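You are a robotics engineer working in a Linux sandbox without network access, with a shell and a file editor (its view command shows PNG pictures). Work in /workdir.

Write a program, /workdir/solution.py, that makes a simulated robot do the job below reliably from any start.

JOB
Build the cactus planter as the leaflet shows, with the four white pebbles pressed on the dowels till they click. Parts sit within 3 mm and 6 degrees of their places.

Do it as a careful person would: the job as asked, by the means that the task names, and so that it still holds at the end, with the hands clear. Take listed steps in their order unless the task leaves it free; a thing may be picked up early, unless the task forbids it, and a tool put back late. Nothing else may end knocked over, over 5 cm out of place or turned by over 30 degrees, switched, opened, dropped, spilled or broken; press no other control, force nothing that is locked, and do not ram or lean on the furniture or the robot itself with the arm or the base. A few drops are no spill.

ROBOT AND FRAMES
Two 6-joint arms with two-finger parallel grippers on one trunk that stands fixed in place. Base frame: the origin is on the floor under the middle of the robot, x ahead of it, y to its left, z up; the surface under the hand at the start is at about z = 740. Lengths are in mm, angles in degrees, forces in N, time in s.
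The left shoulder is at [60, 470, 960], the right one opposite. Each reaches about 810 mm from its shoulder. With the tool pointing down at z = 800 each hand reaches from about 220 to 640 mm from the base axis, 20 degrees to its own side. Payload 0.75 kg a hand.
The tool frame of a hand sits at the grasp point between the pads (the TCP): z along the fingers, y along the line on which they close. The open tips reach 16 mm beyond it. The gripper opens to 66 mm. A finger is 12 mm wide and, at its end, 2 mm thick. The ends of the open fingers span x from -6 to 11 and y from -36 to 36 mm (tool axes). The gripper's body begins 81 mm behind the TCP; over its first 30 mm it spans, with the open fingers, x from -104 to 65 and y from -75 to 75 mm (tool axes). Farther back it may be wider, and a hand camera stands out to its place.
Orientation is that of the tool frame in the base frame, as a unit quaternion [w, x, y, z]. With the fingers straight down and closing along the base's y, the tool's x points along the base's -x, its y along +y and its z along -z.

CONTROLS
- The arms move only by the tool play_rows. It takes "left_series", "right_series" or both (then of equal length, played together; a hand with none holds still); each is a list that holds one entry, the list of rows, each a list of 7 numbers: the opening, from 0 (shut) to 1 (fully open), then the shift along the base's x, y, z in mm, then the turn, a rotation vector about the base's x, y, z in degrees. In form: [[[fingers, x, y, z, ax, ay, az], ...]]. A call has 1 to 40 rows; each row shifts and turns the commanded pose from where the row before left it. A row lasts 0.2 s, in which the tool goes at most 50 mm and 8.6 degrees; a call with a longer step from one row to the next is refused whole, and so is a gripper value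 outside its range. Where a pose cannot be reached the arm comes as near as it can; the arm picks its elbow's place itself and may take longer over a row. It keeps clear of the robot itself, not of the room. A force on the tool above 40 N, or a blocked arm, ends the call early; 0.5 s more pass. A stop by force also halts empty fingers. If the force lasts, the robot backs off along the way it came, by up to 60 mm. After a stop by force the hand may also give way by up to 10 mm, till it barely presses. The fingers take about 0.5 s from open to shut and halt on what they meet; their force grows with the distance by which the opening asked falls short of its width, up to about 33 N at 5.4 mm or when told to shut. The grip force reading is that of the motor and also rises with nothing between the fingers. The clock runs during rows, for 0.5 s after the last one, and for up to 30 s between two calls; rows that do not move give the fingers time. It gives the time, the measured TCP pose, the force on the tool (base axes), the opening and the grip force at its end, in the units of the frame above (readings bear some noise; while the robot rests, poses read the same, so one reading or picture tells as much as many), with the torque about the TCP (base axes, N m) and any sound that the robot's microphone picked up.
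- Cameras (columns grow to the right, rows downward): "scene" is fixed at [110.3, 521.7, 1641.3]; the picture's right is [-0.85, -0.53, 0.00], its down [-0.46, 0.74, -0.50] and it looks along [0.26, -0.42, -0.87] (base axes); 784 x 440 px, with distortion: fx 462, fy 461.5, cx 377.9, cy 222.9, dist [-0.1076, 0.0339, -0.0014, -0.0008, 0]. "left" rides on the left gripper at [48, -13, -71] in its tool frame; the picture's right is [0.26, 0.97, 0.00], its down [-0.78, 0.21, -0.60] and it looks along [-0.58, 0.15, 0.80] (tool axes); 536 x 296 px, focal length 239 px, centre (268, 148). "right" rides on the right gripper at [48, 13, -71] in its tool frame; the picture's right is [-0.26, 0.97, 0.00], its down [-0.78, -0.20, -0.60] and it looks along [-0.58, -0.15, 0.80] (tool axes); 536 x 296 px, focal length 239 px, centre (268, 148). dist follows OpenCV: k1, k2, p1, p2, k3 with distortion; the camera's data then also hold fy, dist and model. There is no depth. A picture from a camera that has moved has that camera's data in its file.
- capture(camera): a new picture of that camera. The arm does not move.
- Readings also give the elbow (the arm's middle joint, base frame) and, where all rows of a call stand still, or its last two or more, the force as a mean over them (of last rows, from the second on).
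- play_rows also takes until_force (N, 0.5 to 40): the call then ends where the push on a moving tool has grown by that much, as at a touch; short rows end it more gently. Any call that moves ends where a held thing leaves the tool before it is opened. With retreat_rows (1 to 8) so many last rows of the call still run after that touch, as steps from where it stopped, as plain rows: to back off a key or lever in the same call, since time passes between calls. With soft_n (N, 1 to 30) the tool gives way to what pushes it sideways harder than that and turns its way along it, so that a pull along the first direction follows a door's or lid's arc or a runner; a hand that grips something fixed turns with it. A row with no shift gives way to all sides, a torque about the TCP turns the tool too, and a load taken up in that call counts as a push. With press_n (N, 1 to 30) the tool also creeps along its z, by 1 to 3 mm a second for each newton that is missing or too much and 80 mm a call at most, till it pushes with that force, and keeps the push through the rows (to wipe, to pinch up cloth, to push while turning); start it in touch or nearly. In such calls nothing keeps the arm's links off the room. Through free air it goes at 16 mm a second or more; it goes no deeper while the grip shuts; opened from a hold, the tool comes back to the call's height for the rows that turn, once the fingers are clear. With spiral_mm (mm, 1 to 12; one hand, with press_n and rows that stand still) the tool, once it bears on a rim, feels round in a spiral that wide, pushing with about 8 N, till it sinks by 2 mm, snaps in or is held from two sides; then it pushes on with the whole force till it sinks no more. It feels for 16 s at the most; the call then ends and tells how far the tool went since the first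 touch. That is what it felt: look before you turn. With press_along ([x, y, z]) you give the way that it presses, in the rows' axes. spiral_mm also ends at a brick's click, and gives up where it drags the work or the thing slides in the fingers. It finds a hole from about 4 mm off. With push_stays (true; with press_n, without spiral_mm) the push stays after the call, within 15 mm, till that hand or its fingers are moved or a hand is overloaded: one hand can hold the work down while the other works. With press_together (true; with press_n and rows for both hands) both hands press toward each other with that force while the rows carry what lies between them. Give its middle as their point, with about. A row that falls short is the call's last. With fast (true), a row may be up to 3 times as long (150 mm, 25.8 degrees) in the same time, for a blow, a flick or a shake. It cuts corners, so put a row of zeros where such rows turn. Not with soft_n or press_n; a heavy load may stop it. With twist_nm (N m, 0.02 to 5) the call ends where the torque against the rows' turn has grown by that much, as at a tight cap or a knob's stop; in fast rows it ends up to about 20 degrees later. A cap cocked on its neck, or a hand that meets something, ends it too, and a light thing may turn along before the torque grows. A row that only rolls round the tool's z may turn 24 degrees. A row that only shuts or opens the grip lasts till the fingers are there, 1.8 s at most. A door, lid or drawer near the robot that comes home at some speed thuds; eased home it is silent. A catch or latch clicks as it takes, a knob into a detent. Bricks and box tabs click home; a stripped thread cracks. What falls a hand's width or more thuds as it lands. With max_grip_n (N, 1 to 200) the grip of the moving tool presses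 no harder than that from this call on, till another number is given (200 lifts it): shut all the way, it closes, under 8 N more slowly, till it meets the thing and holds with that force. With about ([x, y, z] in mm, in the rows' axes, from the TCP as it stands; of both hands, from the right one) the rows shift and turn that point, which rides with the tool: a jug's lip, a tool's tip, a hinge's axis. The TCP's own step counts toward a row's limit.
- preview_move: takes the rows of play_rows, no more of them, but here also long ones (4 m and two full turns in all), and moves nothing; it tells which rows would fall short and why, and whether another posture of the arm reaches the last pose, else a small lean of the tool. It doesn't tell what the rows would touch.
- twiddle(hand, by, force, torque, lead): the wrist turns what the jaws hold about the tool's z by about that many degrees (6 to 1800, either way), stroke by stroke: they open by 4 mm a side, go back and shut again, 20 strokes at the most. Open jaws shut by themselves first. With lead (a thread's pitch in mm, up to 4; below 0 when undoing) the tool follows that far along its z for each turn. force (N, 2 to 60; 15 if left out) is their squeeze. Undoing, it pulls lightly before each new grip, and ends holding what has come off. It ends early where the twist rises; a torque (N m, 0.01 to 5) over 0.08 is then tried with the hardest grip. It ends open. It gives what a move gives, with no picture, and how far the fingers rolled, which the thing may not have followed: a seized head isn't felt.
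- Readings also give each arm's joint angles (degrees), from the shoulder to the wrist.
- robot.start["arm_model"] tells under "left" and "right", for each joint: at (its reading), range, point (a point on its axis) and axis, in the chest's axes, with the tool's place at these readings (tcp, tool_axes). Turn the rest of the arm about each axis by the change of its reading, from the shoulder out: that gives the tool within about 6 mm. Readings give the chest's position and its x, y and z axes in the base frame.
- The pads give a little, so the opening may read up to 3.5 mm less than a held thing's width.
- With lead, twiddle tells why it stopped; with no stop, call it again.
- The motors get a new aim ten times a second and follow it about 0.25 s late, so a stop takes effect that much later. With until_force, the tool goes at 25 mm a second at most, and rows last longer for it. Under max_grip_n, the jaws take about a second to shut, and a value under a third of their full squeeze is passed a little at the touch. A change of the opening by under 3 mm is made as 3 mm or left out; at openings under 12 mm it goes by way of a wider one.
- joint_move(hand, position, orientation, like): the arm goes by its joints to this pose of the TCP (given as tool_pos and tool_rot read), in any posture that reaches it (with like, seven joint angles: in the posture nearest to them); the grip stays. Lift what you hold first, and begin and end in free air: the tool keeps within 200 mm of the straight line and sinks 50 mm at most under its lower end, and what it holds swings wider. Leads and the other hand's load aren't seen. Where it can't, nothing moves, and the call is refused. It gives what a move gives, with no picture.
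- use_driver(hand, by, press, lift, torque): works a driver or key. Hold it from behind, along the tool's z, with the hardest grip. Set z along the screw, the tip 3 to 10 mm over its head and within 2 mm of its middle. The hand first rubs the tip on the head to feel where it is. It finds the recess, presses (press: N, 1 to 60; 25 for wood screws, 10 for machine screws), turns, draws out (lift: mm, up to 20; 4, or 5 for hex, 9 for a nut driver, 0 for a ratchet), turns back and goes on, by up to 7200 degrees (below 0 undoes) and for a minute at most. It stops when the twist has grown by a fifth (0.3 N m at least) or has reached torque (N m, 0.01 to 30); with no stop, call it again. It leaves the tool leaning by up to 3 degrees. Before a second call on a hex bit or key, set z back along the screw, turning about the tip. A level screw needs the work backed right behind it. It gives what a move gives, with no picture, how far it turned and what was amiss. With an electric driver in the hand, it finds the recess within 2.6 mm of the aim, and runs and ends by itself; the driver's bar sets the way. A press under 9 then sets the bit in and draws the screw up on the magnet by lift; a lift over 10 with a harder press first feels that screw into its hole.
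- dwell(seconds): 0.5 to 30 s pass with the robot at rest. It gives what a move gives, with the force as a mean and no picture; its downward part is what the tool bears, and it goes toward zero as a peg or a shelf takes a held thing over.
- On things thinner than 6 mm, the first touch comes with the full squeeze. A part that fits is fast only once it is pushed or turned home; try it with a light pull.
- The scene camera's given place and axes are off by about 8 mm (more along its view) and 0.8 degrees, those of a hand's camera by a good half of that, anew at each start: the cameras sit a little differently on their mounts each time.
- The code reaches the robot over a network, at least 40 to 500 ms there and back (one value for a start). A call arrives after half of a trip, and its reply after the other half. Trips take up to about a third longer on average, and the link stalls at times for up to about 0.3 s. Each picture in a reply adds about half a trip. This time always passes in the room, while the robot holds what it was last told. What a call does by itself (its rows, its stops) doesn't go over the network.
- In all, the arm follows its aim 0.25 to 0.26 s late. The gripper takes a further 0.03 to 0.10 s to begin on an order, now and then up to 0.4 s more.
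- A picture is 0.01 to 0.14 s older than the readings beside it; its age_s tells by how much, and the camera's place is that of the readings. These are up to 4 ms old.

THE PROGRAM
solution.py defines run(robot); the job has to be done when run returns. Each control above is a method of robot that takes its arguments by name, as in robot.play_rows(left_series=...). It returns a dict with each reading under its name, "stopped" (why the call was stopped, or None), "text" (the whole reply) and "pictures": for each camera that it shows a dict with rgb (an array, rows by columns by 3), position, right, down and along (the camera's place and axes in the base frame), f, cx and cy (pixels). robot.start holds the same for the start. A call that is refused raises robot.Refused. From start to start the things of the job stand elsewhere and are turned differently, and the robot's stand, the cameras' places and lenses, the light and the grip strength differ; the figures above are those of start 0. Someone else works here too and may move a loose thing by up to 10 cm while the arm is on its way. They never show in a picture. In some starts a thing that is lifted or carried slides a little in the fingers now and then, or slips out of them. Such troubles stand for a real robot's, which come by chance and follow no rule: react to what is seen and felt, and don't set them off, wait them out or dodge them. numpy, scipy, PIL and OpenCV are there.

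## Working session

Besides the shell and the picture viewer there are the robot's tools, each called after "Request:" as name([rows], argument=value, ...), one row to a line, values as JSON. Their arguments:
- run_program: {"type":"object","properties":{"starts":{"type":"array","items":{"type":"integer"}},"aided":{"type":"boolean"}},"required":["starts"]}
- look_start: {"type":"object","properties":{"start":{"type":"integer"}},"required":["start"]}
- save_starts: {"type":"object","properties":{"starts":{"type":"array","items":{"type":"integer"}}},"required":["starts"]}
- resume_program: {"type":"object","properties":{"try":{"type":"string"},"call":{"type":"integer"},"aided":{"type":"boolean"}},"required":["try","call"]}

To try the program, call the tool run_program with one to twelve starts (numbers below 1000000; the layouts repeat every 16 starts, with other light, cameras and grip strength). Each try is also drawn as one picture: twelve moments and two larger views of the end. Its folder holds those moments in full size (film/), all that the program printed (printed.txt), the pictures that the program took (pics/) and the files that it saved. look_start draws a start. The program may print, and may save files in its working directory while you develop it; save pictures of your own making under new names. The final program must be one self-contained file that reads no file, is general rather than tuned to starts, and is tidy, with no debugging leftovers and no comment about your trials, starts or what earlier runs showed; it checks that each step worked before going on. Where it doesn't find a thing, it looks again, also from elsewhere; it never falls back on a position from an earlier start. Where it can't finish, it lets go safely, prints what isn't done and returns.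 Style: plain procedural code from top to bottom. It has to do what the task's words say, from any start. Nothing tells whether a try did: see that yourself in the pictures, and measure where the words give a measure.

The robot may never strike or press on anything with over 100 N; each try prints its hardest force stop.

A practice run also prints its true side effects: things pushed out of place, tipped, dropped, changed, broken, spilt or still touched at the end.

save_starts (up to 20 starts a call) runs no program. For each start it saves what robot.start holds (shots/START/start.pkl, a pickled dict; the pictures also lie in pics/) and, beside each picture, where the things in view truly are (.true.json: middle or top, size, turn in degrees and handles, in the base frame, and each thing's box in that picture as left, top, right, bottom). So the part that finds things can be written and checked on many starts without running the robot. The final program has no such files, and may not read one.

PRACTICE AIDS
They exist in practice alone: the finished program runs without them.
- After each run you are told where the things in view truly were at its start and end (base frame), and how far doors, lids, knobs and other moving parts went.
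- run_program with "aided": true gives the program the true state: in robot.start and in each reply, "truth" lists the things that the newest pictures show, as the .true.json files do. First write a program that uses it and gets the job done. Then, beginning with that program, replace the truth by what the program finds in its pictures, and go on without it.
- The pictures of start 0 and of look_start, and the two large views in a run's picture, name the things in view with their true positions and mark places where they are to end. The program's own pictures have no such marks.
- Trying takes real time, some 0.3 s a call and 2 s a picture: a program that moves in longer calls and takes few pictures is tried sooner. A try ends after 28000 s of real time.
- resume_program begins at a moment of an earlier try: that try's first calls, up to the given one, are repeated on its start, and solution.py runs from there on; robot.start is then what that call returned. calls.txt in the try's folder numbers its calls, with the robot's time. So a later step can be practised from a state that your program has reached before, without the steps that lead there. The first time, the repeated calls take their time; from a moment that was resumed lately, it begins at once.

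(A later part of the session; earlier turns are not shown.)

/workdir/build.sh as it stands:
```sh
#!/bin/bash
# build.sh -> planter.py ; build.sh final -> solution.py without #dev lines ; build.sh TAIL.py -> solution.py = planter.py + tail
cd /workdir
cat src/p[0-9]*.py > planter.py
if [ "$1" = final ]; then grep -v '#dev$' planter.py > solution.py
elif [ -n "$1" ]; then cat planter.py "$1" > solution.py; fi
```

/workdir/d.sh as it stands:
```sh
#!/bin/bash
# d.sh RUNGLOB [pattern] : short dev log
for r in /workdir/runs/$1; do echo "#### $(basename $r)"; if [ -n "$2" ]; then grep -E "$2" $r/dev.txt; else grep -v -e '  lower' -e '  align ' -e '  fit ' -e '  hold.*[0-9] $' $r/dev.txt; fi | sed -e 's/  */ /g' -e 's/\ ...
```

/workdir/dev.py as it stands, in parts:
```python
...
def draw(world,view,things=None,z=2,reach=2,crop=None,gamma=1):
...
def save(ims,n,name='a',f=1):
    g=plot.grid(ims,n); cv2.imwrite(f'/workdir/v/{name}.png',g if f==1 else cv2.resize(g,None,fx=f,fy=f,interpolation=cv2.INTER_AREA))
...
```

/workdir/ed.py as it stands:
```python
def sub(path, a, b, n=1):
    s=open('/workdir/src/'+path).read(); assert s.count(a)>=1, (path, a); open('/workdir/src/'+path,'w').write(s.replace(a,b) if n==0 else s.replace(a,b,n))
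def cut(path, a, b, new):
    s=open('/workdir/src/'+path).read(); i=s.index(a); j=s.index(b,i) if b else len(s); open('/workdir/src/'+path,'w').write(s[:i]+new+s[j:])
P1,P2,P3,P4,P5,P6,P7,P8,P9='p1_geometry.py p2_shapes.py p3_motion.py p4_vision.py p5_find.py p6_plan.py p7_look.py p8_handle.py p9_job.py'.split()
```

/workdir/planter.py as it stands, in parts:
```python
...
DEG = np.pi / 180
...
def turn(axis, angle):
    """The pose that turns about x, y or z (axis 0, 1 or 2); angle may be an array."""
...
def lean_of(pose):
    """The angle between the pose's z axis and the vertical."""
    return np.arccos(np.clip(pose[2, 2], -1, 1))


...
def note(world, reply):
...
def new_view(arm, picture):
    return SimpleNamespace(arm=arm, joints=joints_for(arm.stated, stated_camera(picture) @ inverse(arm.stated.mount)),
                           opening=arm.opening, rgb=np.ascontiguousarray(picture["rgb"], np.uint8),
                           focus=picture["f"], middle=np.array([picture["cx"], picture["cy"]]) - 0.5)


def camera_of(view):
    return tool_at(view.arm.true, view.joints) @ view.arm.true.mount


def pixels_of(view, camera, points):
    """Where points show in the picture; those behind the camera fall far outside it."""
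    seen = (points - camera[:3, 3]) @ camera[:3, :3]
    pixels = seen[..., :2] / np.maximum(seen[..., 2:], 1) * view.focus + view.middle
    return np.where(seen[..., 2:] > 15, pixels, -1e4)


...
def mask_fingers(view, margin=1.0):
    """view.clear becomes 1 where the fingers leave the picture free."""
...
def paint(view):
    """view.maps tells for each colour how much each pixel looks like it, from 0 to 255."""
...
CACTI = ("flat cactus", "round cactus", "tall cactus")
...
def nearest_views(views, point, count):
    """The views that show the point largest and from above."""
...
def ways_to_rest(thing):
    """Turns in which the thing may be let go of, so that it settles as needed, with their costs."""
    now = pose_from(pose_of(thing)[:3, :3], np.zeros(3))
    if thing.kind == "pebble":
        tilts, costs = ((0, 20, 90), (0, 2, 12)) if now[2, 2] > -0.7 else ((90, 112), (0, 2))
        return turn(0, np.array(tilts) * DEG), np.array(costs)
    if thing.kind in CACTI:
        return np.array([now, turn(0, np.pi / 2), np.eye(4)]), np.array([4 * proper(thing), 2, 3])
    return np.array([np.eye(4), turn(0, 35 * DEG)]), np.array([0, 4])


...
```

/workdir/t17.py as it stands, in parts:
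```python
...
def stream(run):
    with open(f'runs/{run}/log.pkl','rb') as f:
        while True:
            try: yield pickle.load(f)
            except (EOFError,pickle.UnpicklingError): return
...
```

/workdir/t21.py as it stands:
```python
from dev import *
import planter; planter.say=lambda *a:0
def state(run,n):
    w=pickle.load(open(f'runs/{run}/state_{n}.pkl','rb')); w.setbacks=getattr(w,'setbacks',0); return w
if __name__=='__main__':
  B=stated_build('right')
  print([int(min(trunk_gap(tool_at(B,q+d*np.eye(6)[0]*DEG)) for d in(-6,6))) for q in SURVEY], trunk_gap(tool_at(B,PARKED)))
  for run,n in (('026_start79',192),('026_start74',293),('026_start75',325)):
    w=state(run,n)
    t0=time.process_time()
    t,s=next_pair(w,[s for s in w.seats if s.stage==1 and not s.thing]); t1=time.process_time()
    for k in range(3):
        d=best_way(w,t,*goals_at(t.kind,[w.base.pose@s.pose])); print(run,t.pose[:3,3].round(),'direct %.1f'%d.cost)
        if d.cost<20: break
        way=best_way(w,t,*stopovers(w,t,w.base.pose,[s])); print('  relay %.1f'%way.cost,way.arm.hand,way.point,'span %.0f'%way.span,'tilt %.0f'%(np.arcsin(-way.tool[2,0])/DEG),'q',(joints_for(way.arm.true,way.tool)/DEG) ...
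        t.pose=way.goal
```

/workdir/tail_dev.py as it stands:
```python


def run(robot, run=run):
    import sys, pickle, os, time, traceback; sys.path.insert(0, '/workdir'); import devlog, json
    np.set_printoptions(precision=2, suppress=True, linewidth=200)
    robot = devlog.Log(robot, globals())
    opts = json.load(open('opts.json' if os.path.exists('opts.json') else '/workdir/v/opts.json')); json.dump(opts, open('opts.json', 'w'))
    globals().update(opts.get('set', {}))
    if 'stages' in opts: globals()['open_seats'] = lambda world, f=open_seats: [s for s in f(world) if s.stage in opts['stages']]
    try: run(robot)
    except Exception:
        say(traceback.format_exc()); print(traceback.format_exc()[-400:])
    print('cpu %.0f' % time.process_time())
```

View /workdir/v/a.png

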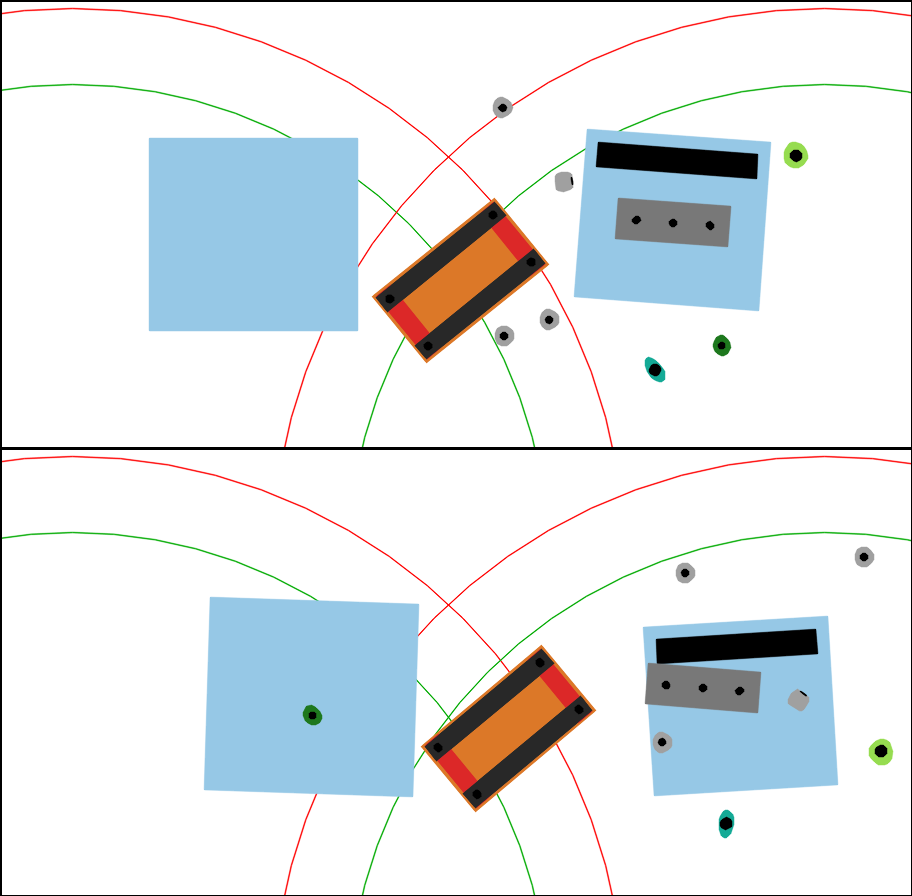

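```bash
cd /workdir; python - <<'E'
from ed import *
sub(P6,'''        tilts, costs = ((0, 20, 90), (0, 2, 12)) if now[2, 2] > -0.7 else ((90, 112), (0, 2))
        return turn(0, np.array(tilts) * DEG), np.array(costs)
''','''        leans, costs = ((0, 15, 27, 90), (0, 1, 3, 12)) if now[2, 2] > -0.7 else ((90, 112), (0, 2))
        return turn(1, np.array(leans) * DEG - lean_of(now)) @ turn(2, -np.arctan2(now[1, 2], now[0, 2])) @ now, np.array(costs)
''')
E
./build.sh; python stub.py 10 & python stub.py 11; wait
```

```text
10 > shL1 > peR1 baL0  loL1 loL0 > shL28 shR0 shL0 loL1 loL1 > peR9 peR0 peR3 peR0 peR0 beR0 flR2 taR1 roR1 taR0 beL1  | wrist 247 t 1616 cpu 40 ['The planter is built.']
11 > shR1 > taL4 > peR1 baR2  loL2 loL2 > shL26 shL0 shR0 loL2 loL2 > peR8 > peR7 peR0 peR1 peR0 peR0 beR0 flR1 roR1 taL0 taR0 beR0  | wrist 254 t 1732 cpu 46 ['The planter is built.']
```

```bash
cd /workdir; echo '{"set":{"PATIENCE":2700}}' > v/opts.json; ./build.sh tail_dev.py; python -c "import solution"
```

```text
(no output)
```

Request:
run_program(starts=[88,89,90,91,95,96,101,93,83,84,86,87], aided=true)

```text
start 88: the program ran to its end; ended at 1480 s after 869 calls; force stops 0; side effects: none; picture: runs/027_start88/film.png
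truly, at the start (base frame, mm): planter base middle [560.0, -17.0, 774.0], turned -73.0 degrees; long slat middle [482.0, 157.0, 754.0], turned 8.0 degrees; long slat middle [475.0, 209.0, 754.0], turned 8.0 degrees; long slat middle [460.0, 312.0, 754.0], turned 8.0 degrees; long slat middle [453.0, 363.0, 754.0], turned 8.0 degrees; short slat middle [374.0, 55.0, 746.0], turned -26.0 degrees; short slat middle [484.0, 510.0, 746.0], turned -151.0 degrees; gravel bed middle [457.0, -275.0, 774.0], turned -90.0 degrees; round pebble cactus middle [563.0, -343.0, 773.0], turned -7.0 degrees; tall pebble cactus middle [337.0, -361.0, 775.0], turned -113.0 degrees; flat pebble cactus middle [592.0, -277.0, 771.0], turned -126.0 degrees; pebble finial middle [364.0, -23.0, 750.0], turned -42.0 degrees; pebble finial middle [621.0, -175.0, 750.0], turned 74.0 degrees; pebble finial middle [377.0, -506.0, 750.0], turned -91.0 degrees; pebble finial middle [446.0, -465.0, 750.0], turned -45.0 degrees; slat board middle [468.0, 260.0, 744.0], turned -82.0 degrees
truly, at the end (base frame, mm): planter base middle [419.0, -4.0, 774.0], turned -37.0 degrees; long slat middle [442.0, 26.0, 764.0], turned -37.0 degrees; long slat middle [396.0, -35.0, 764.0], turned -37.0 degrees; long slat middle [396.0, -36.0, 790.0], turned -37.0 degrees; long slat middle [442.0, 26.0, 790.0], turned -37.0 degrees; short slat middle [485.0, -54.0, 777.0], turned -127.0 degrees; short slat middle [353.0, 45.0, 777.0], turned 53.0 degrees; gravel bed middle [418.0, -5.0, 784.0], turned -37.0 degrees; round pebble cactus middle [381.0, 23.0, 819.0], turned -33.0 degrees; tall pebble cactus middle [419.0, -6.0, 829.0], turned -36.0 degrees; flat pebble cactus middle [454.0, -33.0, 825.0],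 turned 142.0 degrees; pebble finial middle [331.0, 15.0, 807.0], turned 142.0 degrees; pebble finial middle [509.0, -24.0, 807.0], turned 111.0 degrees; pebble finial middle [376.0, 76.0, 807.0], turned 95.0 degrees; pebble finial middle [462.0, -84.0, 807.0], turned -56.0 degrees; cactus board middle [460.0, -275.0, 753.0], turned -90.0 degrees
The planter is built.
cpu 103

start 89: the program ran to its end; ended at 1745 s after 912 calls; force stops 0; side effects: none; picture: runs/027_start89/film.png
truly, at the start (base frame, mm): planter base middle [464.0, -14.0, 774.0], turned 70.0 degrees; long slat middle [459.0, 167.0, 754.0], turned -2.0 degrees; long slat middle [460.0, 219.0, 754.0], turned -2.0 degrees; long slat middle [463.0, 323.0, 754.0], turned -2.0 degrees; long slat middle [498.0, 382.0, 754.0], turned 4.0 degrees; short slat middle [337.0, -11.0, 746.0], turned -103.0 degrees; short slat middle [390.0, 278.0, 754.0], turned 3.0 degrees; gravel bed middle [456.0, -275.0, 774.0], turned -90.0 degrees; round pebble cactus middle [304.0, -416.0, 765.0], turned 84.0 degrees; tall pebble cactus middle [609.0, -73.0, 775.0], turned -45.0 degrees; flat pebble cactus middle [396.0, -206.0, 779.0], turned 9.0 degrees; pebble finial middle [678.0, -350.0, 750.0], turned -54.0 degrees; pebble finial middle [311.0, -217.0, 750.0], turned -39.0 degrees; pebble finial middle [308.0, -346.0, 750.0], turned -157.0 degrees; pebble finial middle [353.0, -437.0, 750.0], turned 20.0 degrees; cactus board middle [459.0, -275.0, 753.0], turned -90.0 degrees
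truly, at the end (base frame, mm): planter base middle [386.0, -26.0, 774.0], turned 103.0 degrees; long slat middle [348.0, -36.0, 764.0], turned -77.0 degrees; long slat middle [423.0, -18.0, 790.0], turned -77.0 degrees; long slat middle [423.0, -18.0, 764.0], turned 103.0 degrees; long slat middle [348.0, -36.0, 790.0], turned -77.0 degrees; short slat middle [405.0, -107.0, 777.0], turned -167.0 degrees; short slat middle [367.0, 54.0, 777.0], turned 13.0 degrees; gravel bed middle [387.0, -25.0, 784.0], turned -77.0 degrees; round pebble cactus middle [377.0, 21.0, 819.0], turned -78.0 degrees; tall pebble cactus middle [388.0, -26.0, 829.0], turned -79.0 degrees; flat pebble cactus middle [398.0, -68.0, 825.0], turned 103.0 degrees; pebble finial middle [403.0, 63.0, 807.0], turned 5.0 degrees; pebble finial middle [441.0, -98.0, 807.0], turned -14.0 degrees; pebble finial middle [368.0, -115.0, 807.0], turned -52.0 degrees; pebble finial middle [329.0, 46.0, 807.0], turned -67.0 degrees; cactus board middle [459.0, -275.0, 753.0], turned -90.0 degrees
The planter is built.
cpu 102

start 90: the program ran to its end; ended at 1908 s after 1000 calls; force stops 0; side effects: none; picture: runs/027_start90/film.png
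truly, at the start (base frame, mm): planter base middle [522.0, -24.0, 774.0], turned -91.0 degrees; long slat middle [469.0, 135.0, 754.0], turned 0.0 degrees; long slat middle [463.0, 223.0, 754.0], turned 173.0 degrees; long slat middle [471.0, 291.0, 754.0], turned 0.0 degrees; long slat middle [439.0, 357.0, 754.0], turned -167.0 degrees; short slat middle [394.0, 67.0, 746.0], turned 167.0 degrees; short slat middle [638.0, 109.0, 746.0], turned 83.0 degrees; gravel bed middle [483.0, -282.0, 774.0], turned -95.0 degrees; round pebble cactus middle [566.0, -435.0, 765.0], turned 179.0 degrees; tall pebble cactus middle [330.0, -342.0, 775.0], turned 16.0 degrees; flat pebble cactus middle [300.0, -258.0, 771.0], turned 36.0 degrees; pebble finial middle [628.0, -70.0, 750.0], turned 140.0 degrees; pebble finial middle [342.0, -72.0, 750.0], turned -11.0 degrees; pebble finial middle [534.0, -147.0, 751.0], turned 9.0 degrees; pebble finial middle [435.0, -11.0, 750.0], turned 178.0 degrees; cactus board middle [486.0, -282.0, 753.0], turned -95.0 degrees
truly, at the end (base frame, mm): planter base middle [425.0, -26.0, 774.0], turned -63.0 degrees; long slat middle [459.0, -9.0, 764.0], turned -63.0 degrees; long slat middle [391.0, -44.0, 764.0], turned 116.0 degrees; long slat middle [459.0, -9.0, 790.0], turned -63.0 degrees; long slat middle [391.0, -44.0, 790.0], turned 117.0 degrees; short slat middle [388.0, 48.0, 777.0], turned -153.0 degrees; short slat middle [463.0, -99.0, 777.0], turned -153.0 degrees; gravel bed middle [425.0, -24.0, 784.0], turned 117.0 degrees; round pebble cactus middle [404.0, 18.0, 819.0], turned -62.0 degrees; tall pebble cactus middle [425.0, -24.0, 829.0], turned -61.0 degrees; flat pebble cactus middle [447.0, -65.0, 825.0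], turned -62.0 degrees; pebble finial middle [353.0, 31.0, 807.0], turned -63.0 degrees; pebble finial middle [428.0, -117.0, 807.0], turned -11.0 degrees; pebble finial middle [496.0, -83.0, 807.0], turned 43.0 degrees; pebble finial middle [422.0, 65.0, 807.0], turned 143.0 degrees; cactus board middle [486.0, -282.0, 753.0], turned -95.0 degrees
The planter is built.
cpu 131

start 91: the program ran to its end; ended at 2787 s after 1336 calls; force stops 0; side effects: none; picture: runs/027_start91/film.png
truly, at the start (base frame, mm): planter base middle [562.0, -104.0, 774.0], turned 0.0 degrees; long slat middle [447.0, 68.0, 754.0], turned -2.0 degrees; long slat middle [448.0, 120.0, 754.0], turned -2.0 degrees; long slat middle [452.0, 224.0, 754.0], turned -2.0 degrees; long slat middle [454.0, 276.0, 754.0], turned -2.0 degrees; short slat middle [654.0, 82.0, 746.0], turned 114.0 degrees; short slat middle [425.0, -163.0, 746.0], turned -98.0 degrees; gravel bed middle [462.0, -317.0, 774.0], turned -94.0 degrees; round pebble cactus middle [382.0, -539.0, 765.0], turned 4.0 degrees; tall pebble cactus middle [418.0, -12.0, 775.0], turned 97.0 degrees; flat pebble cactus middle [292.0, -346.0, 771.0], turned 175.0 degrees; pebble finial middle [606.0, -295.0, 750.0], turned 60.0 degrees; pebble finial middle [351.0, -30.0, 750.0], turned -143.0 degrees; pebble finial middle [296.0, -402.0, 750.0], turned -176.0 degrees; pebble finial middle [626.0, -518.0, 750.0], turned -69.0 degrees; slat board middle [450.0, 172.0, 744.0], turned -92.0 degrees
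truly, at the end (base frame, mm): planter base middle [423.0, -79.0, 774.0], turned -54.0 degrees; long slat middle [393.0, -102.0, 764.0], turned -54.0 degrees; long slat middle [393.0, -102.0, 790.0], turned 126.0 degrees; long slat middle [455.0, -56.0, 790.0], turned 126.0 degrees; short slat middle [374.0, -12.0, 777.0], turned -144.0 degrees; short slat middle [472.0, -145.0, 777.0], turned -144.0 degrees; gravel bed middle [424.0, -77.0, 784.0], turned -54.0 degrees; round pebble cactus middle [382.0, -539.0, 765.0], turned 4.0 degrees; tall pebble cactus middle [355.0, 177.0, 783.0], turned -142.0 degrees; flat pebble cactus middle [292.0, -346.0, 771.0], turned 175.0 degrees; pebble finial middle [343.0, -35.0, 807.0], turned 31.0 degrees; pebble finial middle [503.0, -124.0, 807.0], turned 106.0 degrees; pebble finial middle [442.0, -169.0, 807.0], turned 87.0 degrees; pebble finial middle [405.0, 10.0, 807.0], turned 85.0 degrees; slat board middle [450.0, 172.0, 744.0], turned -92.0 degrees; cactus board middle [439.0, -364.0, 753.0], turned -87.0 degrees
Looking again, since the long slat is not where it was.
Looking again, since the tall cactus is not where it was.
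Looking again, since the tall cactus is not where it was.
Looking again, since the flat cactus is not where it was.
Looking again, since the tall cactus is not where it was.
Looking again, since the flat cactus is not where it was.
Not done: the bed sits askew.
Not done: a round cactus is not in its place.
Not done: a tall cactus is not in its place.
Not done: a flat cactus is not in its place.
cpu 215

start 95: the program ran to its end; ended at 2044 s after 1194 calls; force stops 0; side effects: none; picture: runs/027_start95/film.png
truly, at the start (base frame, mm): planter base middle [521.0, 12.0, 774.0], turned 12.0 degrees; long slat middle [323.0, -28.0, 746.0], turned -79.0 degrees; long slat middle [465.0, 210.0, 754.0], turned -6.0 degrees; long slat middle [476.0, 313.0, 754.0], turned -6.0 degrees; long slat middle [444.0, 409.0, 752.0], turned -173.0 degrees; short slat middle [369.0, 156.0, 754.0], turned 28.0 degrees; short slat middle [601.0, 245.0, 751.0], turned 86.0 degrees; gravel bed middle [457.0, -275.0, 774.0], turned -90.0 degrees; round pebble cactus middle [330.0, -377.0, 765.0], turned 138.0 degrees; tall pebble cactus middle [622.0, -116.0, 775.0], turned 26.0 degrees; flat pebble cactus middle [402.0, -437.0, 771.0], turned -177.0 degrees; pebble finial middle [315.0, -293.0, 750.0], turned 20.0 degrees; pebble finial middle [527.0, -462.0, 750.0], turned 154.0 degrees; pebble finial middle [558.0, -142.0, 750.0], turned -11.0 degrees; pebble finial middle [385.0, -93.0, 750.0], turned 67.0 degrees; cactus board middle [460.0, -275.0, 753.0], turned -90.0 degrees
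truly, at the end (base frame, mm): planter base middle [413.0, 6.0, 774.0], turned -5.0 degrees; long slat middle [410.0, -32.0, 764.0], turned 175.0 degrees; long slat middle [409.0, -32.0, 790.0], turned 175.0 degrees; long slat middle [416.0, 44.0, 790.0], turned -5.0 degrees; long slat middle [417.0, 44.0, 764.0], turned -5.0 degrees; short slat middle [330.0, 13.0, 777.0], turned 85.0 degrees; short slat middle [496.0, -2.0, 777.0], turned 85.0 degrees; gravel bed middle [414.0, 5.0, 784.0], turned 175.0 degrees; round pebble cactus middle [368.0, 10.0, 819.0], turned -2.0 degrees; tall pebble cactus middle [416.0, 6.0, 829.0], turned -8.0 degrees; flat pebble cactus middle [461.0, 1.0, 825.0], turned -4.0 degrees; pebble finial middle [327.0, -24.0, 807.0], turned 164.0 degrees; pebble finial middle [334.0, 51.0, 807.0], turned -174.0 degrees; pebble finial middle [492.0, -40.0, 807.0], turned -3.0 degrees; pebble finial middle [499.0, 36.0, 807.0], turned 9.0 degrees; cactus board middle [460.0, -275.0, 753.0], turned -90.0 degrees
Not done: the tall cactus sits askew.
cpu 130

start 96: the program ran to its end; ended at 2049 s after 1142 calls; force stops 2, the hardest at 40 N; side effects: none; picture: runs/027_start96/film.png
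truly, at the start (base frame, mm): planter base middle [510.0, 32.0, 774.0], turned 54.0 degrees; long slat middle [346.0, 194.0, 754.0], turned -1.0 degrees; long slat middle [393.0, 260.0, 754.0], turned 11.0 degrees; long slat middle [374.0, 362.0, 754.0], turned 11.0 degrees; long slat middle [364.0, 413.0, 754.0], turned 11.0 degrees; short slat middle [269.0, -35.0, 746.0], turned 116.0 degrees; short slat middle [529.0, 291.0, 751.0], turned 125.0 degrees; gravel bed middle [407.0, -225.0, 774.0], turned -90.0 degrees; round pebble cactus middle [481.0, -391.0, 765.0], turned -102.0 degrees; tall pebble cactus middle [304.0, -15.0, 752.0], turned 93.0 degrees; flat pebble cactus middle [255.0, -254.0, 771.0], turned -4.0 degrees; pebble finial middle [343.0, 95.0, 750.0], turned -80.0 degrees; pebble finial middle [318.0, -321.0, 758.0], turned -172.0 degrees; pebble finial middle [466.0, -447.0, 750.0], turned 147.0 degrees; cactus board middle [410.0, -225.0, 753.0], turned -90.0 degrees; slat board middle [383.0, 311.0, 744.0], turned -79.0 degrees
truly, at the end (base frame, mm): planter base middle [434.0, 24.0, 774.0], turned 84.0 degrees; long slat middle [396.0, 27.0, 764.0], turned 84.0 degrees; long slat middle [472.0, 19.0, 764.0], turned 84.0 degrees; long slat middle [396.0, 28.0, 790.0], turned 84.0 degrees; long slat middle [472.0, 19.0, 790.0], turned 84.0 degrees; short slat middle [425.0, -59.0, 777.0], turned -6.0 degrees; short slat middle [444.0, 107.0, 777.0], turned 174.0 degrees; gravel bed middle [435.0, 22.0, 784.0], turned -96.0 degrees; round pebble cactus middle [440.0, 67.0, 819.0], turned -97.0 degrees; tall pebble cactus middle [435.0, 22.0, 829.0], turned 84.0 degrees; flat pebble cactus middle [429.0, -25.0, 825.0], turned -96.0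 degrees; pebble finial middle [481.0, 103.0, 807.0], turned -62.0 degrees; pebble finial middle [405.0, 110.0, 807.0], turned 22.0 degrees; pebble finial middle [463.0, -63.0, 807.0], turned 54.0 degrees; pebble finial middle [388.0, -54.0, 807.0], turned -154.0 degrees; cactus board middle [410.0, -225.0, 753.0], turned -90.0 degrees
Looking again, since the left arm stopped: stopped in row 1 (left hand): the force on the tool passed its limit at 40 N (the readings are from after the stop); the commanded pose is now the measured one.
Looking again, since the planter is not where it was.
Looking again, since the left arm stopped: stopped in row 6 (left hand): the force on the tool passed its limit at 40 N (the readings are from after the stop); the commanded pose is now the measured one.
The planter is built.
cpu 158

start 101: the program ran to its end; ended at 2041 s after 1104 calls; force stops 0; side effects: none; picture: runs/027_start101/film.png
truly, at the start (base frame, mm): planter base middle [577.0, -27.0, 774.0], turned -94.0 degrees; long slat middle [406.0, 79.0, 752.0], turned 124.0 degrees; long slat middle [463.0, 212.0, 754.0], turned 4.0 degrees; long slat middle [455.0, 316.0, 754.0], turned 4.0 degrees; long slat middle [451.0, 368.0, 754.0], turned 4.0 degrees; short slat middle [468.0, 471.0, 746.0], turned 135.0 degrees; short slat middle [548.0, 129.0, 753.0], turned -143.0 degrees; gravel bed middle [457.0, -275.0, 774.0], turned -90.0 degrees; round pebble cactus middle [384.0, -193.0, 766.0], turned 27.0 degrees; tall pebble cactus middle [352.0, -71.0, 775.0], turned -173.0 degrees; flat pebble cactus middle [586.0, -357.0, 771.0], turned 163.0 degrees; pebble finial middle [363.0, -482.0, 750.0], turned 179.0 degrees; pebble finial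 middle [623.0, -430.0, 750.0], turned 19.0 degrees; pebble finial middle [438.0, -460.0, 750.0], turned 111.0 degrees; pebble finial middle [430.0, -48.0, 750.0], turned 117.0 degrees; slat board middle [459.0, 264.0, 744.0], turned -86.0 degrees
truly, at the end (base frame, mm): planter base middle [424.0, -4.0, 774.0], turned -54.0 degrees; long slat middle [455.0, 19.0, 790.0], turned 126.0 degrees; long slat middle [392.0, -26.0, 764.0], turned -54.0 degrees; long slat middle [455.0, 19.0, 764.0], turned -54.0 degrees; long slat middle [393.0, -27.0, 790.0], turned -54.0 degrees; short slat middle [375.0, 63.0, 777.0], turned -143.0 degrees; short slat middle [473.0, -71.0, 777.0], turned -144.0 degrees; gravel bed middle [424.0, -6.0, 784.0], turned -53.0 degrees; round pebble cactus middle [397.0, 30.0, 819.0], turned 130.0 degrees; tall pebble cactus middle [425.0, -6.0, 829.0], turned -53.0 degrees; flat pebble cactus middle [452.0, -43.0, 825.0], turned -54.0 degrees; pebble finial middle [503.0, -48.0, 807.0], turned 6.0 degrees; pebble finial middle [442.0, -93.0, 807.0], turned 30.0 degrees; pebble finial middle [405.0, 86.0, 807.0], turned -99.0 degrees; pebble finial middle [344.0, 41.0, 807.0], turned 109.0 degrees; cactus board middle [460.0, -276.0, 753.0], turned -90.0 degrees
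Looking again, since the base is not where it was.
Letting go, since the right arm stopped: it could not go that far.
The planter is built.
cpu 161

start 93: the program ran to its end; ended at 1832 s after 953 calls; force stops 0; side effects: none; picture: runs/027_start93/film.png
truly, at the start (base frame, mm): planter base middle [501.0, 12.0, 774.0], turned 96.0 degrees; long slat middle [364.0, 226.0, 754.0], turned 180.0 degrees; long slat middle [412.0, 268.0, 754.0], turned 2.0 degrees; long slat middle [408.0, 372.0, 754.0], turned 2.0 degrees; long slat middle [357.0, 457.0, 753.0], turned -13.0 degrees; short slat middle [312.0, 141.0, 746.0], turned 2.0 degrees; short slat middle [579.0, 239.0, 746.0], turned -109.0 degrees; gravel bed middle [405.0, -270.0, 774.0], turned 81.0 degrees; round pebble cactus middle [571.0, -140.0, 765.0], turned 129.0 degrees; tall pebble cactus middle [347.0, -387.0, 775.0], turned 51.0 degrees; flat pebble cactus middle [279.0, -314.0, 771.0], turned -136.0 degrees; pebble finial middle [364.0, 80.0, 750.0], turned -23.0 degrees; pebble finial middle [268.0, -436.0, 750.0], turned -75.0 degrees; pebble finial middle [264.0, -211.0, 750.0], turned -94.0 degrees; pebble finial middle [608.0, -74.0, 750.0], turned 5.0 degrees; cactus board middle [410.0, -225.0, 753.0], turned -90.0 degrees
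truly, at the end (base frame, mm): planter base middle [391.0, 12.0, 774.0], turned 76.0 degrees; long slat middle [428.0, 2.0, 790.0], turned -104.0 degrees; long slat middle [354.0, 21.0, 790.0], turned -104.0 degrees; long slat middle [354.0, 21.0, 764.0], turned 76.0 degrees; long slat middle [428.0, 2.0, 764.0], turned 76.0 degrees; short slat middle [411.0, 92.0, 777.0], turned 166.0 degrees; short slat middle [371.0, -69.0, 777.0], turned -14.0 degrees; gravel bed middle [392.0, 11.0, 784.0], turned 76.0 degrees; round pebble cactus middle [404.0, 56.0, 819.0], turned -107.0 degrees; tall pebble cactus middle [392.0, 10.0, 829.0], turned -93.0 degrees; flat pebble cactus middle [381.0, -34.0, 825.0], turned -104.0 degrees; pebble finial middle [447.0, 84.0, 807.0], turned -10.0 degrees; pebble finial middle [408.0, -78.0, 807.0], turned 154.0 degrees; pebble finial middle [333.0, -59.0, 807.0], turned -32.0 degrees; pebble finial middle [373.0, 102.0, 807.0], turned -9.0 degrees; cactus board middle [410.0, -225.0, 753.0], turned -90.0 degrees
Looking again, since the pebble was not gripped.
The planter is built.
cpu 127

start 83: the program ran to its end; ended at 2745 s after 1373 calls; force stops 0; side effects: none; picture: runs/027_start83/film.png
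truly, at the start (base frame, mm): planter base middle [553.0, 133.0, 774.0], turned 166.0 degrees; long slat middle [460.0, 261.0, 754.0], turned 0.0 degrees; long slat middle [460.0, 313.0, 754.0], turned 0.0 degrees; long slat middle [460.0, 417.0, 754.0], turned 0.0 degrees; long slat middle [460.0, 469.0, 754.0], turned 0.0 degrees; short slat middle [396.0, 365.0, 754.0], turned 0.0 degrees; short slat middle [308.0, 280.0, 746.0], turned 88.0 degrees; gravel bed middle [479.0, -144.0, 774.0], turned -85.0 degrees; round pebble cactus middle [372.0, -231.0, 765.0], turned -140.0 degrees; tall pebble cactus middle [588.0, -312.0, 775.0], turned -55.0 degrees; flat pebble cactus middle [581.0, -10.0, 771.0], turned -79.0 degrees; pebble finial middle [374.0, 126.0, 750.0], turned -24.0 degrees; pebble finial middle [499.0, 25.0, 750.0], turned 33.0 degrees; pebble finial middle [347.0, 193.0, 750.0], turned -152.0 degrees; pebble finial middle [319.0, -8.0, 750.0], turned -165.0 degrees; cactus board middle [482.0, -144.0, 753.0], turned -85.0 degrees
truly, at the end (base frame, mm): planter base middle [436.0, 93.0, 774.0], turned -143.0 degrees; long slat middle [413.0, 124.0, 764.0], turned -143.0 degrees; long slat middle [459.0, 63.0, 764.0], turned -143.0 degrees; long slat middle [459.0, 63.0, 790.0], turned -143.0 degrees; long slat middle [413.0, 123.0, 790.0], turned 37.0 degrees; short slat middle [502.0, 143.0, 777.0], turned -52.0 degrees; short slat middle [369.0, 43.0, 777.0], turned 127.0 degrees; gravel bed middle [436.0, 93.0, 784.0], turned -143.0 degrees; round pebble cactus middle [372.0, -231.0, 765.0], turned -140.0 degrees; tall pebble cactus middle [588.0, -312.0, 775.0], turned -55.0 degrees; flat pebble cactus middle [523.0, -58.0, 761.0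], turned 12.0 degrees; pebble finial middle [524.0, 113.0, 807.0], turned 37.0 degrees; pebble finial middle [479.0, 174.0, 807.0], turned 29.0 degrees; pebble finial middle [392.0, 13.0, 807.0], turned -24.0 degrees; pebble finial middle [346.0, 74.0, 807.0], turned -67.0 degrees; cactus board middle [483.0, -144.0, 753.0], turned -85.0 degrees
Looking again, since the flat cactus is out of reach.
Looking again, since the flat cactus is out of reach.
Looking again, since the flat cactus is out of reach.
Looking again, since the flat cactus is out of reach.
Looking again, since the flat cactus is out of reach.
Looking again, since the flat cactus is out of reach.
Looking again, since the flat cactus is out of reach.
Looking again, since the flat cactus is out of reach.
Looking again, since the flat cactus is out of reach.
Looking again, since the flat cactus is out of reach.
Not done: the bed sits askew.
Not done: a round cactus is not in its place.
Not done: a tall cactus is not in its place.
Not done: a flat cactus is not in its place.
cpu 227

start 84: the program ran to its end; ended at 1477 s after 866 calls; force stops 1, the hardest at 40 N; side effects: none; picture: runs/027_start84/film.png
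truly, at the start (base frame, mm): planter base middle [545.0, 134.0, 774.0], turned -168.0 degrees; long slat middle [460.0, 261.0, 754.0], turned 0.0 degrees; long slat middle [460.0, 313.0, 754.0], turned 0.0 degrees; long slat middle [460.0, 417.0, 754.0], turned 0.0 degrees; long slat middle [469.0, 479.0, 754.0], turned -9.0 degrees; short slat middle [297.0, 311.0, 746.0], turned 72.0 degrees; short slat middle [625.0, 294.0, 746.0], turned -81.0 degrees; gravel bed middle [457.0, -175.0, 774.0], turned -90.0 degrees; round pebble cactus middle [328.0, -245.0, 765.0], turned -46.0 degrees; tall pebble cactus middle [578.0, -67.0, 775.0], turned 162.0 degrees; flat pebble cactus middle [586.0, -257.0, 771.0], turned -47.0 degrees; pebble finial middle [373.0, 172.0, 750.0], turned -10.0 degrees; pebble finial middle [339.0, -332.0, 750.0], turned 130.0 degrees; pebble finial middle [530.0, 8.0, 750.0], turned -27.0 degrees; pebble finial middle [669.0, -263.0, 750.0], turned -91.0 degrees; cactus board middle [460.0, -175.0, 753.0], turned -90.0 degrees
truly, at the end (base frame, mm): planter base middle [411.0, 60.0, 774.0], turned -128.0 degrees; long slat middle [381.0, 84.0, 764.0], turned -128.0 degrees; long slat middle [441.0, 37.0, 790.0], turned -128.0 degrees; long slat middle [441.0, 36.0, 764.0], turned 52.0 degrees; long slat middle [382.0, 84.0, 790.0], turned -128.0 degrees; short slat middle [463.0, 125.0, 777.0], turned -38.0 degrees; short slat middle [359.0, -6.0, 777.0], turned -38.0 degrees; gravel bed middle [412.0, 60.0, 784.0], turned 51.0 degrees; round pebble cactus middle [441.0, 96.0, 819.0], turned -129.0 degrees; tall pebble cactus middle [411.0, 59.0, 829.0], turned -130.0 degrees; flat pebble cactus middle [384.0, 26.0, 825.0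], turned 50.0 degrees; pebble finial middle [492.0, 101.0, 807.0], turned -5.0 degrees; pebble finial middle [433.0, 148.0, 807.0], turned 39.0 degrees; pebble finial middle [330.0, 19.0, 807.0], turned -83.0 degrees; pebble finial middle [389.0, -29.0, 807.0], turned -36.0 degrees; cactus board middle [460.0, -175.0, 753.0], turned -90.0 degrees
Looking again, since the left arm stopped: stopped in row 1 (left hand): the force on the tool passed its limit at 40 N (the readings are from after the stop); the commanded pose is now the measured one.
The planter is built.
cpu 116

start 86: the program ran to its end; ended at 2757 s after 1227 calls; force stops 0; side effects: none; picture: runs/027_start86/film.png
truly, at the start (base frame, mm): planter base middle [572.0, 7.0, 774.0], turned 30.0 degrees; long slat middle [379.0, 67.0, 751.0], turned -58.0 degrees; long slat middle [448.0, 210.0, 754.0], turned 1.0 degrees; long slat middle [446.0, 314.0, 754.0], turned 1.0 degrees; long slat middle [446.0, 366.0, 754.0], turned 1.0 degrees; short slat middle [319.0, 306.0, 753.0], turned 75.0 degrees; short slat middle [667.0, 195.0, 746.0], turned -52.0 degrees; gravel bed middle [457.0, -275.0, 774.0], turned -90.0 degrees; round pebble cactus middle [591.0, -204.0, 765.0], turned -164.0 degrees; tall pebble cactus middle [293.0, -242.0, 775.0], turned -49.0 degrees; flat pebble cactus middle [574.0, -117.0, 771.0], turned -156.0 degrees; pebble finial middle [344.0, -232.0, 751.0], turned 129.0 degrees; pebble finial middle [426.0, -64.0, 750.0], turned -166.0 degrees; pebble finial middle [320.0, -160.0, 750.0], turned 18.0 degrees; pebble finial middle [308.0, -84.0, 750.0], turned -102.0 degrees; cactus board middle [460.0, -275.0, 753.0], turned -90.0 degrees
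truly, at the end (base frame, mm): planter base middle [421.0, 23.0, 774.0], turned 8.0 degrees; long slat middle [451.0, -242.0, 806.0], turned -21.0 degrees; long slat middle [416.0, 60.0, 764.0], turned 8.0 degrees; long slat middle [427.0, -14.0, 764.0], turned -172.0 degrees; long slat middle [426.0, -14.0, 790.0], turned -172.0 degrees; short slat middle [339.0, 11.0, 777.0], turned -82.0 degrees; short slat middle [503.0, 36.0, 777.0], turned -82.0 degrees; gravel bed middle [457.0, -275.0, 774.0], turned -90.0 degrees; round pebble cactus middle [591.0, -204.0, 765.0], turned -164.0 degrees; tall pebble cactus middle [293.0, -242.0, 775.0], turned -49.0 degrees; flat pebble cactus middle [574.0, -117.0, 771.0], turned -156.0 degrees; pebble finial middle [344.0, -232.0, 751.0], turned 129.0 degrees; pebble finial middle [433.0, -112.0, 750.0], turned 18.0 degrees; pebble finial middle [320.0, -160.0, 750.0], turned 18.0 degrees; pebble finial middle [308.0, -84.0, 750.0], turned -102.0 degrees; cactus board middle [460.0, -275.0, 753.0], turned -90.0 degrees
Looking again, since the long slat is not where it was.
Looking again, since the long slat is not where it was.
Looking again, since a long slat is not to be seen.
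Looking again, since a long slat is not to be seen.
Looking again, since a long slat is not to be seen.
Looking again, since the long slat is out of reach.
Looking again, since the long slat is not where it was.
Looking again, since the long slat was not gripped.
Looking again, since a long slat is not to be seen.
Looking again, since the long slat is out of reach.
Looking again, since a long slat is not to be seen.
Letting go, since the right arm stopped: it could not go that far.
Not done: a long slat is not in its place.
Not done: a pebble is not in its place.
Not done: a pebble is not in its place.
Not done: a pebble is not in its place.
Not done: a pebble is not in its place.
Not done: a bed is not in its place.
Not done: a round cactus is not in its place.
Not done: a tall cactus is not in its place.
Not done: a flat cactus is not in its place.
cpu 317

start 87: the program ran to its end; ended at 1550 s after 859 calls; force stops 0; side effects: none; picture: runs/027_start87/film.png
truly, at the start (base frame, mm): planter base middle [515.0, -5.0, 774.0], turned -7.0 degrees; long slat middle [600.0, 106.0, 751.0], turned 1.0 degrees; long slat middle [489.0, 205.0, 754.0], turned -8.0 degrees; long slat middle [503.0, 309.0, 754.0], turned -8.0 degrees; long slat middle [510.0, 360.0, 754.0], turned -8.0 degrees; short slat middle [356.0, 116.0, 746.0], turned 143.0 degrees; short slat middle [560.0, 248.0, 754.0], turned -8.0 degrees; gravel bed middle [457.0, -275.0, 774.0], turned -90.0 degrees; round pebble cactus middle [525.0, -150.0, 765.0], turned -142.0 degrees; tall pebble cactus middle [617.0, -164.0, 775.0], turned -180.0 degrees; flat pebble cactus middle [349.0, -29.0, 771.0], turned 104.0 degrees; pebble finial middle [581.0, -251.0,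 750.0], turned 34.0 degrees; pebble finial middle [324.0, 27.0, 750.0], turned 29.0 degrees; pebble finial middle [312.0, -268.0, 750.0], turned -171.0 degrees; pebble finial middle [390.0, -436.0, 750.0], turned -165.0 degrees; slat board middle [496.0, 257.0, 744.0], turned -98.0 degrees
truly, at the end (base frame, mm): planter base middle [406.0, 2.0, 774.0], turned 1.0 degrees; long slat middle [406.0, -36.0, 790.0], turned 1.0 degrees; long slat middle [406.0, 40.0, 790.0], turned -179.0 degrees; long slat middle [407.0, -36.0, 764.0], turned -179.0 degrees; short slat middle [489.0, 4.0, 777.0], turned -89.0 degrees; short slat middle [323.0, 0.0, 777.0], turned -88.0 degrees; gravel bed middle [406.0, 2.0, 784.0], turned -179.0 degrees; round pebble cactus middle [361.0, 1.0, 819.0], turned -180.0 degrees; tall pebble cactus middle [406.0, 2.0, 829.0], turned -175.0 degrees; flat pebble cactus middle [453.0, 4.0, 825.0], turned 3.0 degrees; pebble finial middle [324.0, -38.0, 807.0], turned 136.0 degrees; pebble finial middle [488.0, 42.0, 807.0], turned 77.0 degrees; pebble finial middle [489.0, -34.0, 807.0], turned -47.0 degrees; pebble finial middle [322.0, 38.0, 807.0], turned 30.0 degrees; cactus board middle [460.0, -275.0, 753.0], turned -90.0 degrees; slat board middle [496.0, 257.0, 744.0], turned -98.0 degrees
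The planter is built.
cpu 111
```

```bash
cd /workdir; ./d.sh '027_start91' 'TROUBLE|survey|take|move part|recognise.*cactus|fits|fit [0-9]+ (tall|flat)' | awk '/TROUBLE/{c++} c>=1' | grep -v 'fits' | head -90 | cut -c1-140
```

```text
TROUBLE 182 the long slat is not where it was
 recognise flat cactus 0.54 [353.95 178.27 785.13] 1.74
 recognise round cactus 0.93 [378.92 -541.12 771.1] 0.82
 recognise tall cactus 0.56 [291.31 -348.24 782.87] 1.54
survey 244 emptied [] missing []
take long slat left cost 3.41
take long slat left cost 2.91
move part short slat
take short slat left cost 26.94
take short slat left cost 0.72
take short slat right cost 0.29
take long slat left cost 6.04
take long slat left cost 3.15
move part pebble
take pebble right cost 13.47
take pebble right cost 0.25
move part pebble
take pebble right cost 8.94
take pebble right cost 0.21
take pebble right cost 0.71
take pebble right cost 0.41
take pebble right cost 0.61
take pebble right cost 0.64
take bed right cost 0.11
 recognise tall cactus 0.37 [292.62 -348.05 783.15] 1.3
 recognise tall cactus 0.35 [292.36 -347.91 783.11] 2.38
TROUBLE 997 the tall cactus is not where it was
 recognise flat cactus 0.61 [354.18 177.69 785.86] 1.54
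 recognise round cactus 0.92 [378.8 -540.69 771.27] 0.95
 recognise tall cactus 0.55 [291.34 -347.69 783.3] 2.15
survey 1059 emptied [] missing []
 recognise tall cactus 0.36 [292.29 -348.08 783.11] 2.0
 recognise tall cactus 0.4 [292.76 -348.34 783.33] 1.27
TROUBLE 1065 the tall cactus is not where it was
 recognise flat cactus 0.57 [353.94 178.72 785.23] 1.99
 recognise round cactus 0.95 [378.86 -540.79 771.15] 0.72
 recognise tall cactus 0.53 [291.03 -348.25 783.52] 2.22
survey 1127 emptied [] missing []
 recognise flat cactus 0.43 [356.62 176.8 784.61] 2.0
 recognise flat cactus 0.42 [356.66 176.85 784.66] 2.2
 recognise flat cactus 0.12 [345.92 144.01 755.14] 96.96
 recognise flat cactus 0.04 [381.49 156.06 784.8] 0.1
TROUBLE 1133 the flat cactus is not where it was
 recognise flat cactus 0.54 [355.07 177.52 785.48] 1.86
 recognise round cactus 0.9 [378.83 -540.78 771.05] 1.05
 recognise tall cactus 0.58 [291.59 -348.54 783.61] 3.09
survey 1195 emptied [] missing []
 recognise tall cactus 0.37 [292.05 -347.73 783.13] 2.05
 recognise tall cactus 0.3 [291.29 -347.32 783.07] 1.12
TROUBLE 1201 the tall cactus is not where it was
 recognise flat cactus 0.6 [354.27 178.36 785.44] 1.14
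 recognise round cactus 0.93 [378.88 -540.74 771.19] 0.5
 recognise tall cactus 0.57 [291.12 -348.07 783.35] 1.57
survey 1263 emptied [] missing []
 recognise flat cactus 0.46 [354.85 175.72 784.9] 3.08
 recognise flat cactus 0.44 [354.89 175.95 785.05] 2.54
 recognise flat cactus 0.12 [344.21 139.28 755.44] 93.04
 recognise flat cactus 0.09 [374.45 191.11 784.72] 0.24
TROUBLE 1269 the flat cactus is not where it was
 recognise flat cactus 0.55 [353.04 178.59 784.93] 1.62
 recognise round cactus 0.92 [378.92 -540.9 771.11] 0.97
 recognise tall cactus 0.58 [291.31 -348.44 783.31] 2.55
survey 1331 emptied [] missing []
```

```bash
cd /workdir; cat > t26.py <<'E'
from t21 import *
from t17 import stream
def views_of(run,w,lo,hi):
    out=[]
    for n,(name,kw,r,t) in enumerate(stream(run)):
        if n>hi: break
        if 'left_tool_pos' in r: note(w,r)
        if n>=lo and name=='capture':
            v=new_view(w.arms[kw['camera']],r['pictures'][kw['camera']]); mask_fingers(v); paint(v); v.n=n; out.append(v)
    return out
def states(run): return sorted(int(p.split('_')[-1][:-4]) for p in glob.glob(f'runs/{run}/state_*'))
if __name__=='__main__':
    run='027_start91'; w=state(run,1059); V=views_of(run,w,998,1133); ims=[]
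    for t in w.things:
        if t.kind in CACTI[::2]:
            p=t.pose[:3,3]
            for v in nearest_views(V,p,5):
                c=pixels_of(v,camera_of(v),p-[0,0,3]).astype(int); px=v.rgb[c[1]-2:c[1]+3,c[0]-2:c[0]+3].reshape(-1,3).mean(0); r,g,b=np.log(px/v.arm.table_colour+.04)
                print(t.kind,v.n,v.arm.hand,px.round(),'hue %.0f sat %.2f'%(np.degrees(np.arctan2(b-g-.17,r-g+.09)),np.hypot(b-g-.17,r-g+.09)),[v.maps[k][c[1],c[0]] for k in('green','teal')])
                ims.append(draw(w,v,[t],3,crop=(p,130)))
    save(ims,5); print([a.table_colour for a in w.arms.values()])
E
python t26.py
```

```text
flat cactus 1129 left [ 79. 118.  83.] hue -136 sat 0.52 [np.uint8(216), np.uint8(135)]
flat cactus 1131 left [62. 95. 58.] hue -128 sat 0.62 [np.uint8(255), np.uint8(0)]
flat cactus 1133 left [52. 93. 56.] hue -136 sat 0.72 [np.uint8(255), np.uint8(93)]
flat cactus 1021 left [ 87. 134. 101.] hue -143 sat 0.49 [np.uint8(30), np.uint8(255)]
flat cactus 1089 left [ 81. 126.  94.] hue -143 sat 0.51 [np.uint8(0), np.uint8(255)]
tall cactus 1061 right [ 65. 125.  97.] hue -156 sat 0.65 [np.uint8(0), np.uint8(255)]
tall cactus 1063 right [255. 226.  97.] hue -82 sat 0.83 [np.uint8(0), np.uint8(0)]
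tall cactus 1065 right [185. 206. 180.] hue -125 sat 0.19 [np.uint8(0), np.uint8(0)]
tall cactus 1032 right [ 70. 128.  98.] hue -153 sat 0.63 [np.uint8(0), np.uint8(255)]
tall cactus 1100 right [ 66. 125.  95.] hue -154 sat 0.65 [np.uint8(0), np.uint8(255)]
[array([230., 208., 180.]), array([220., 199., 171.])]
```

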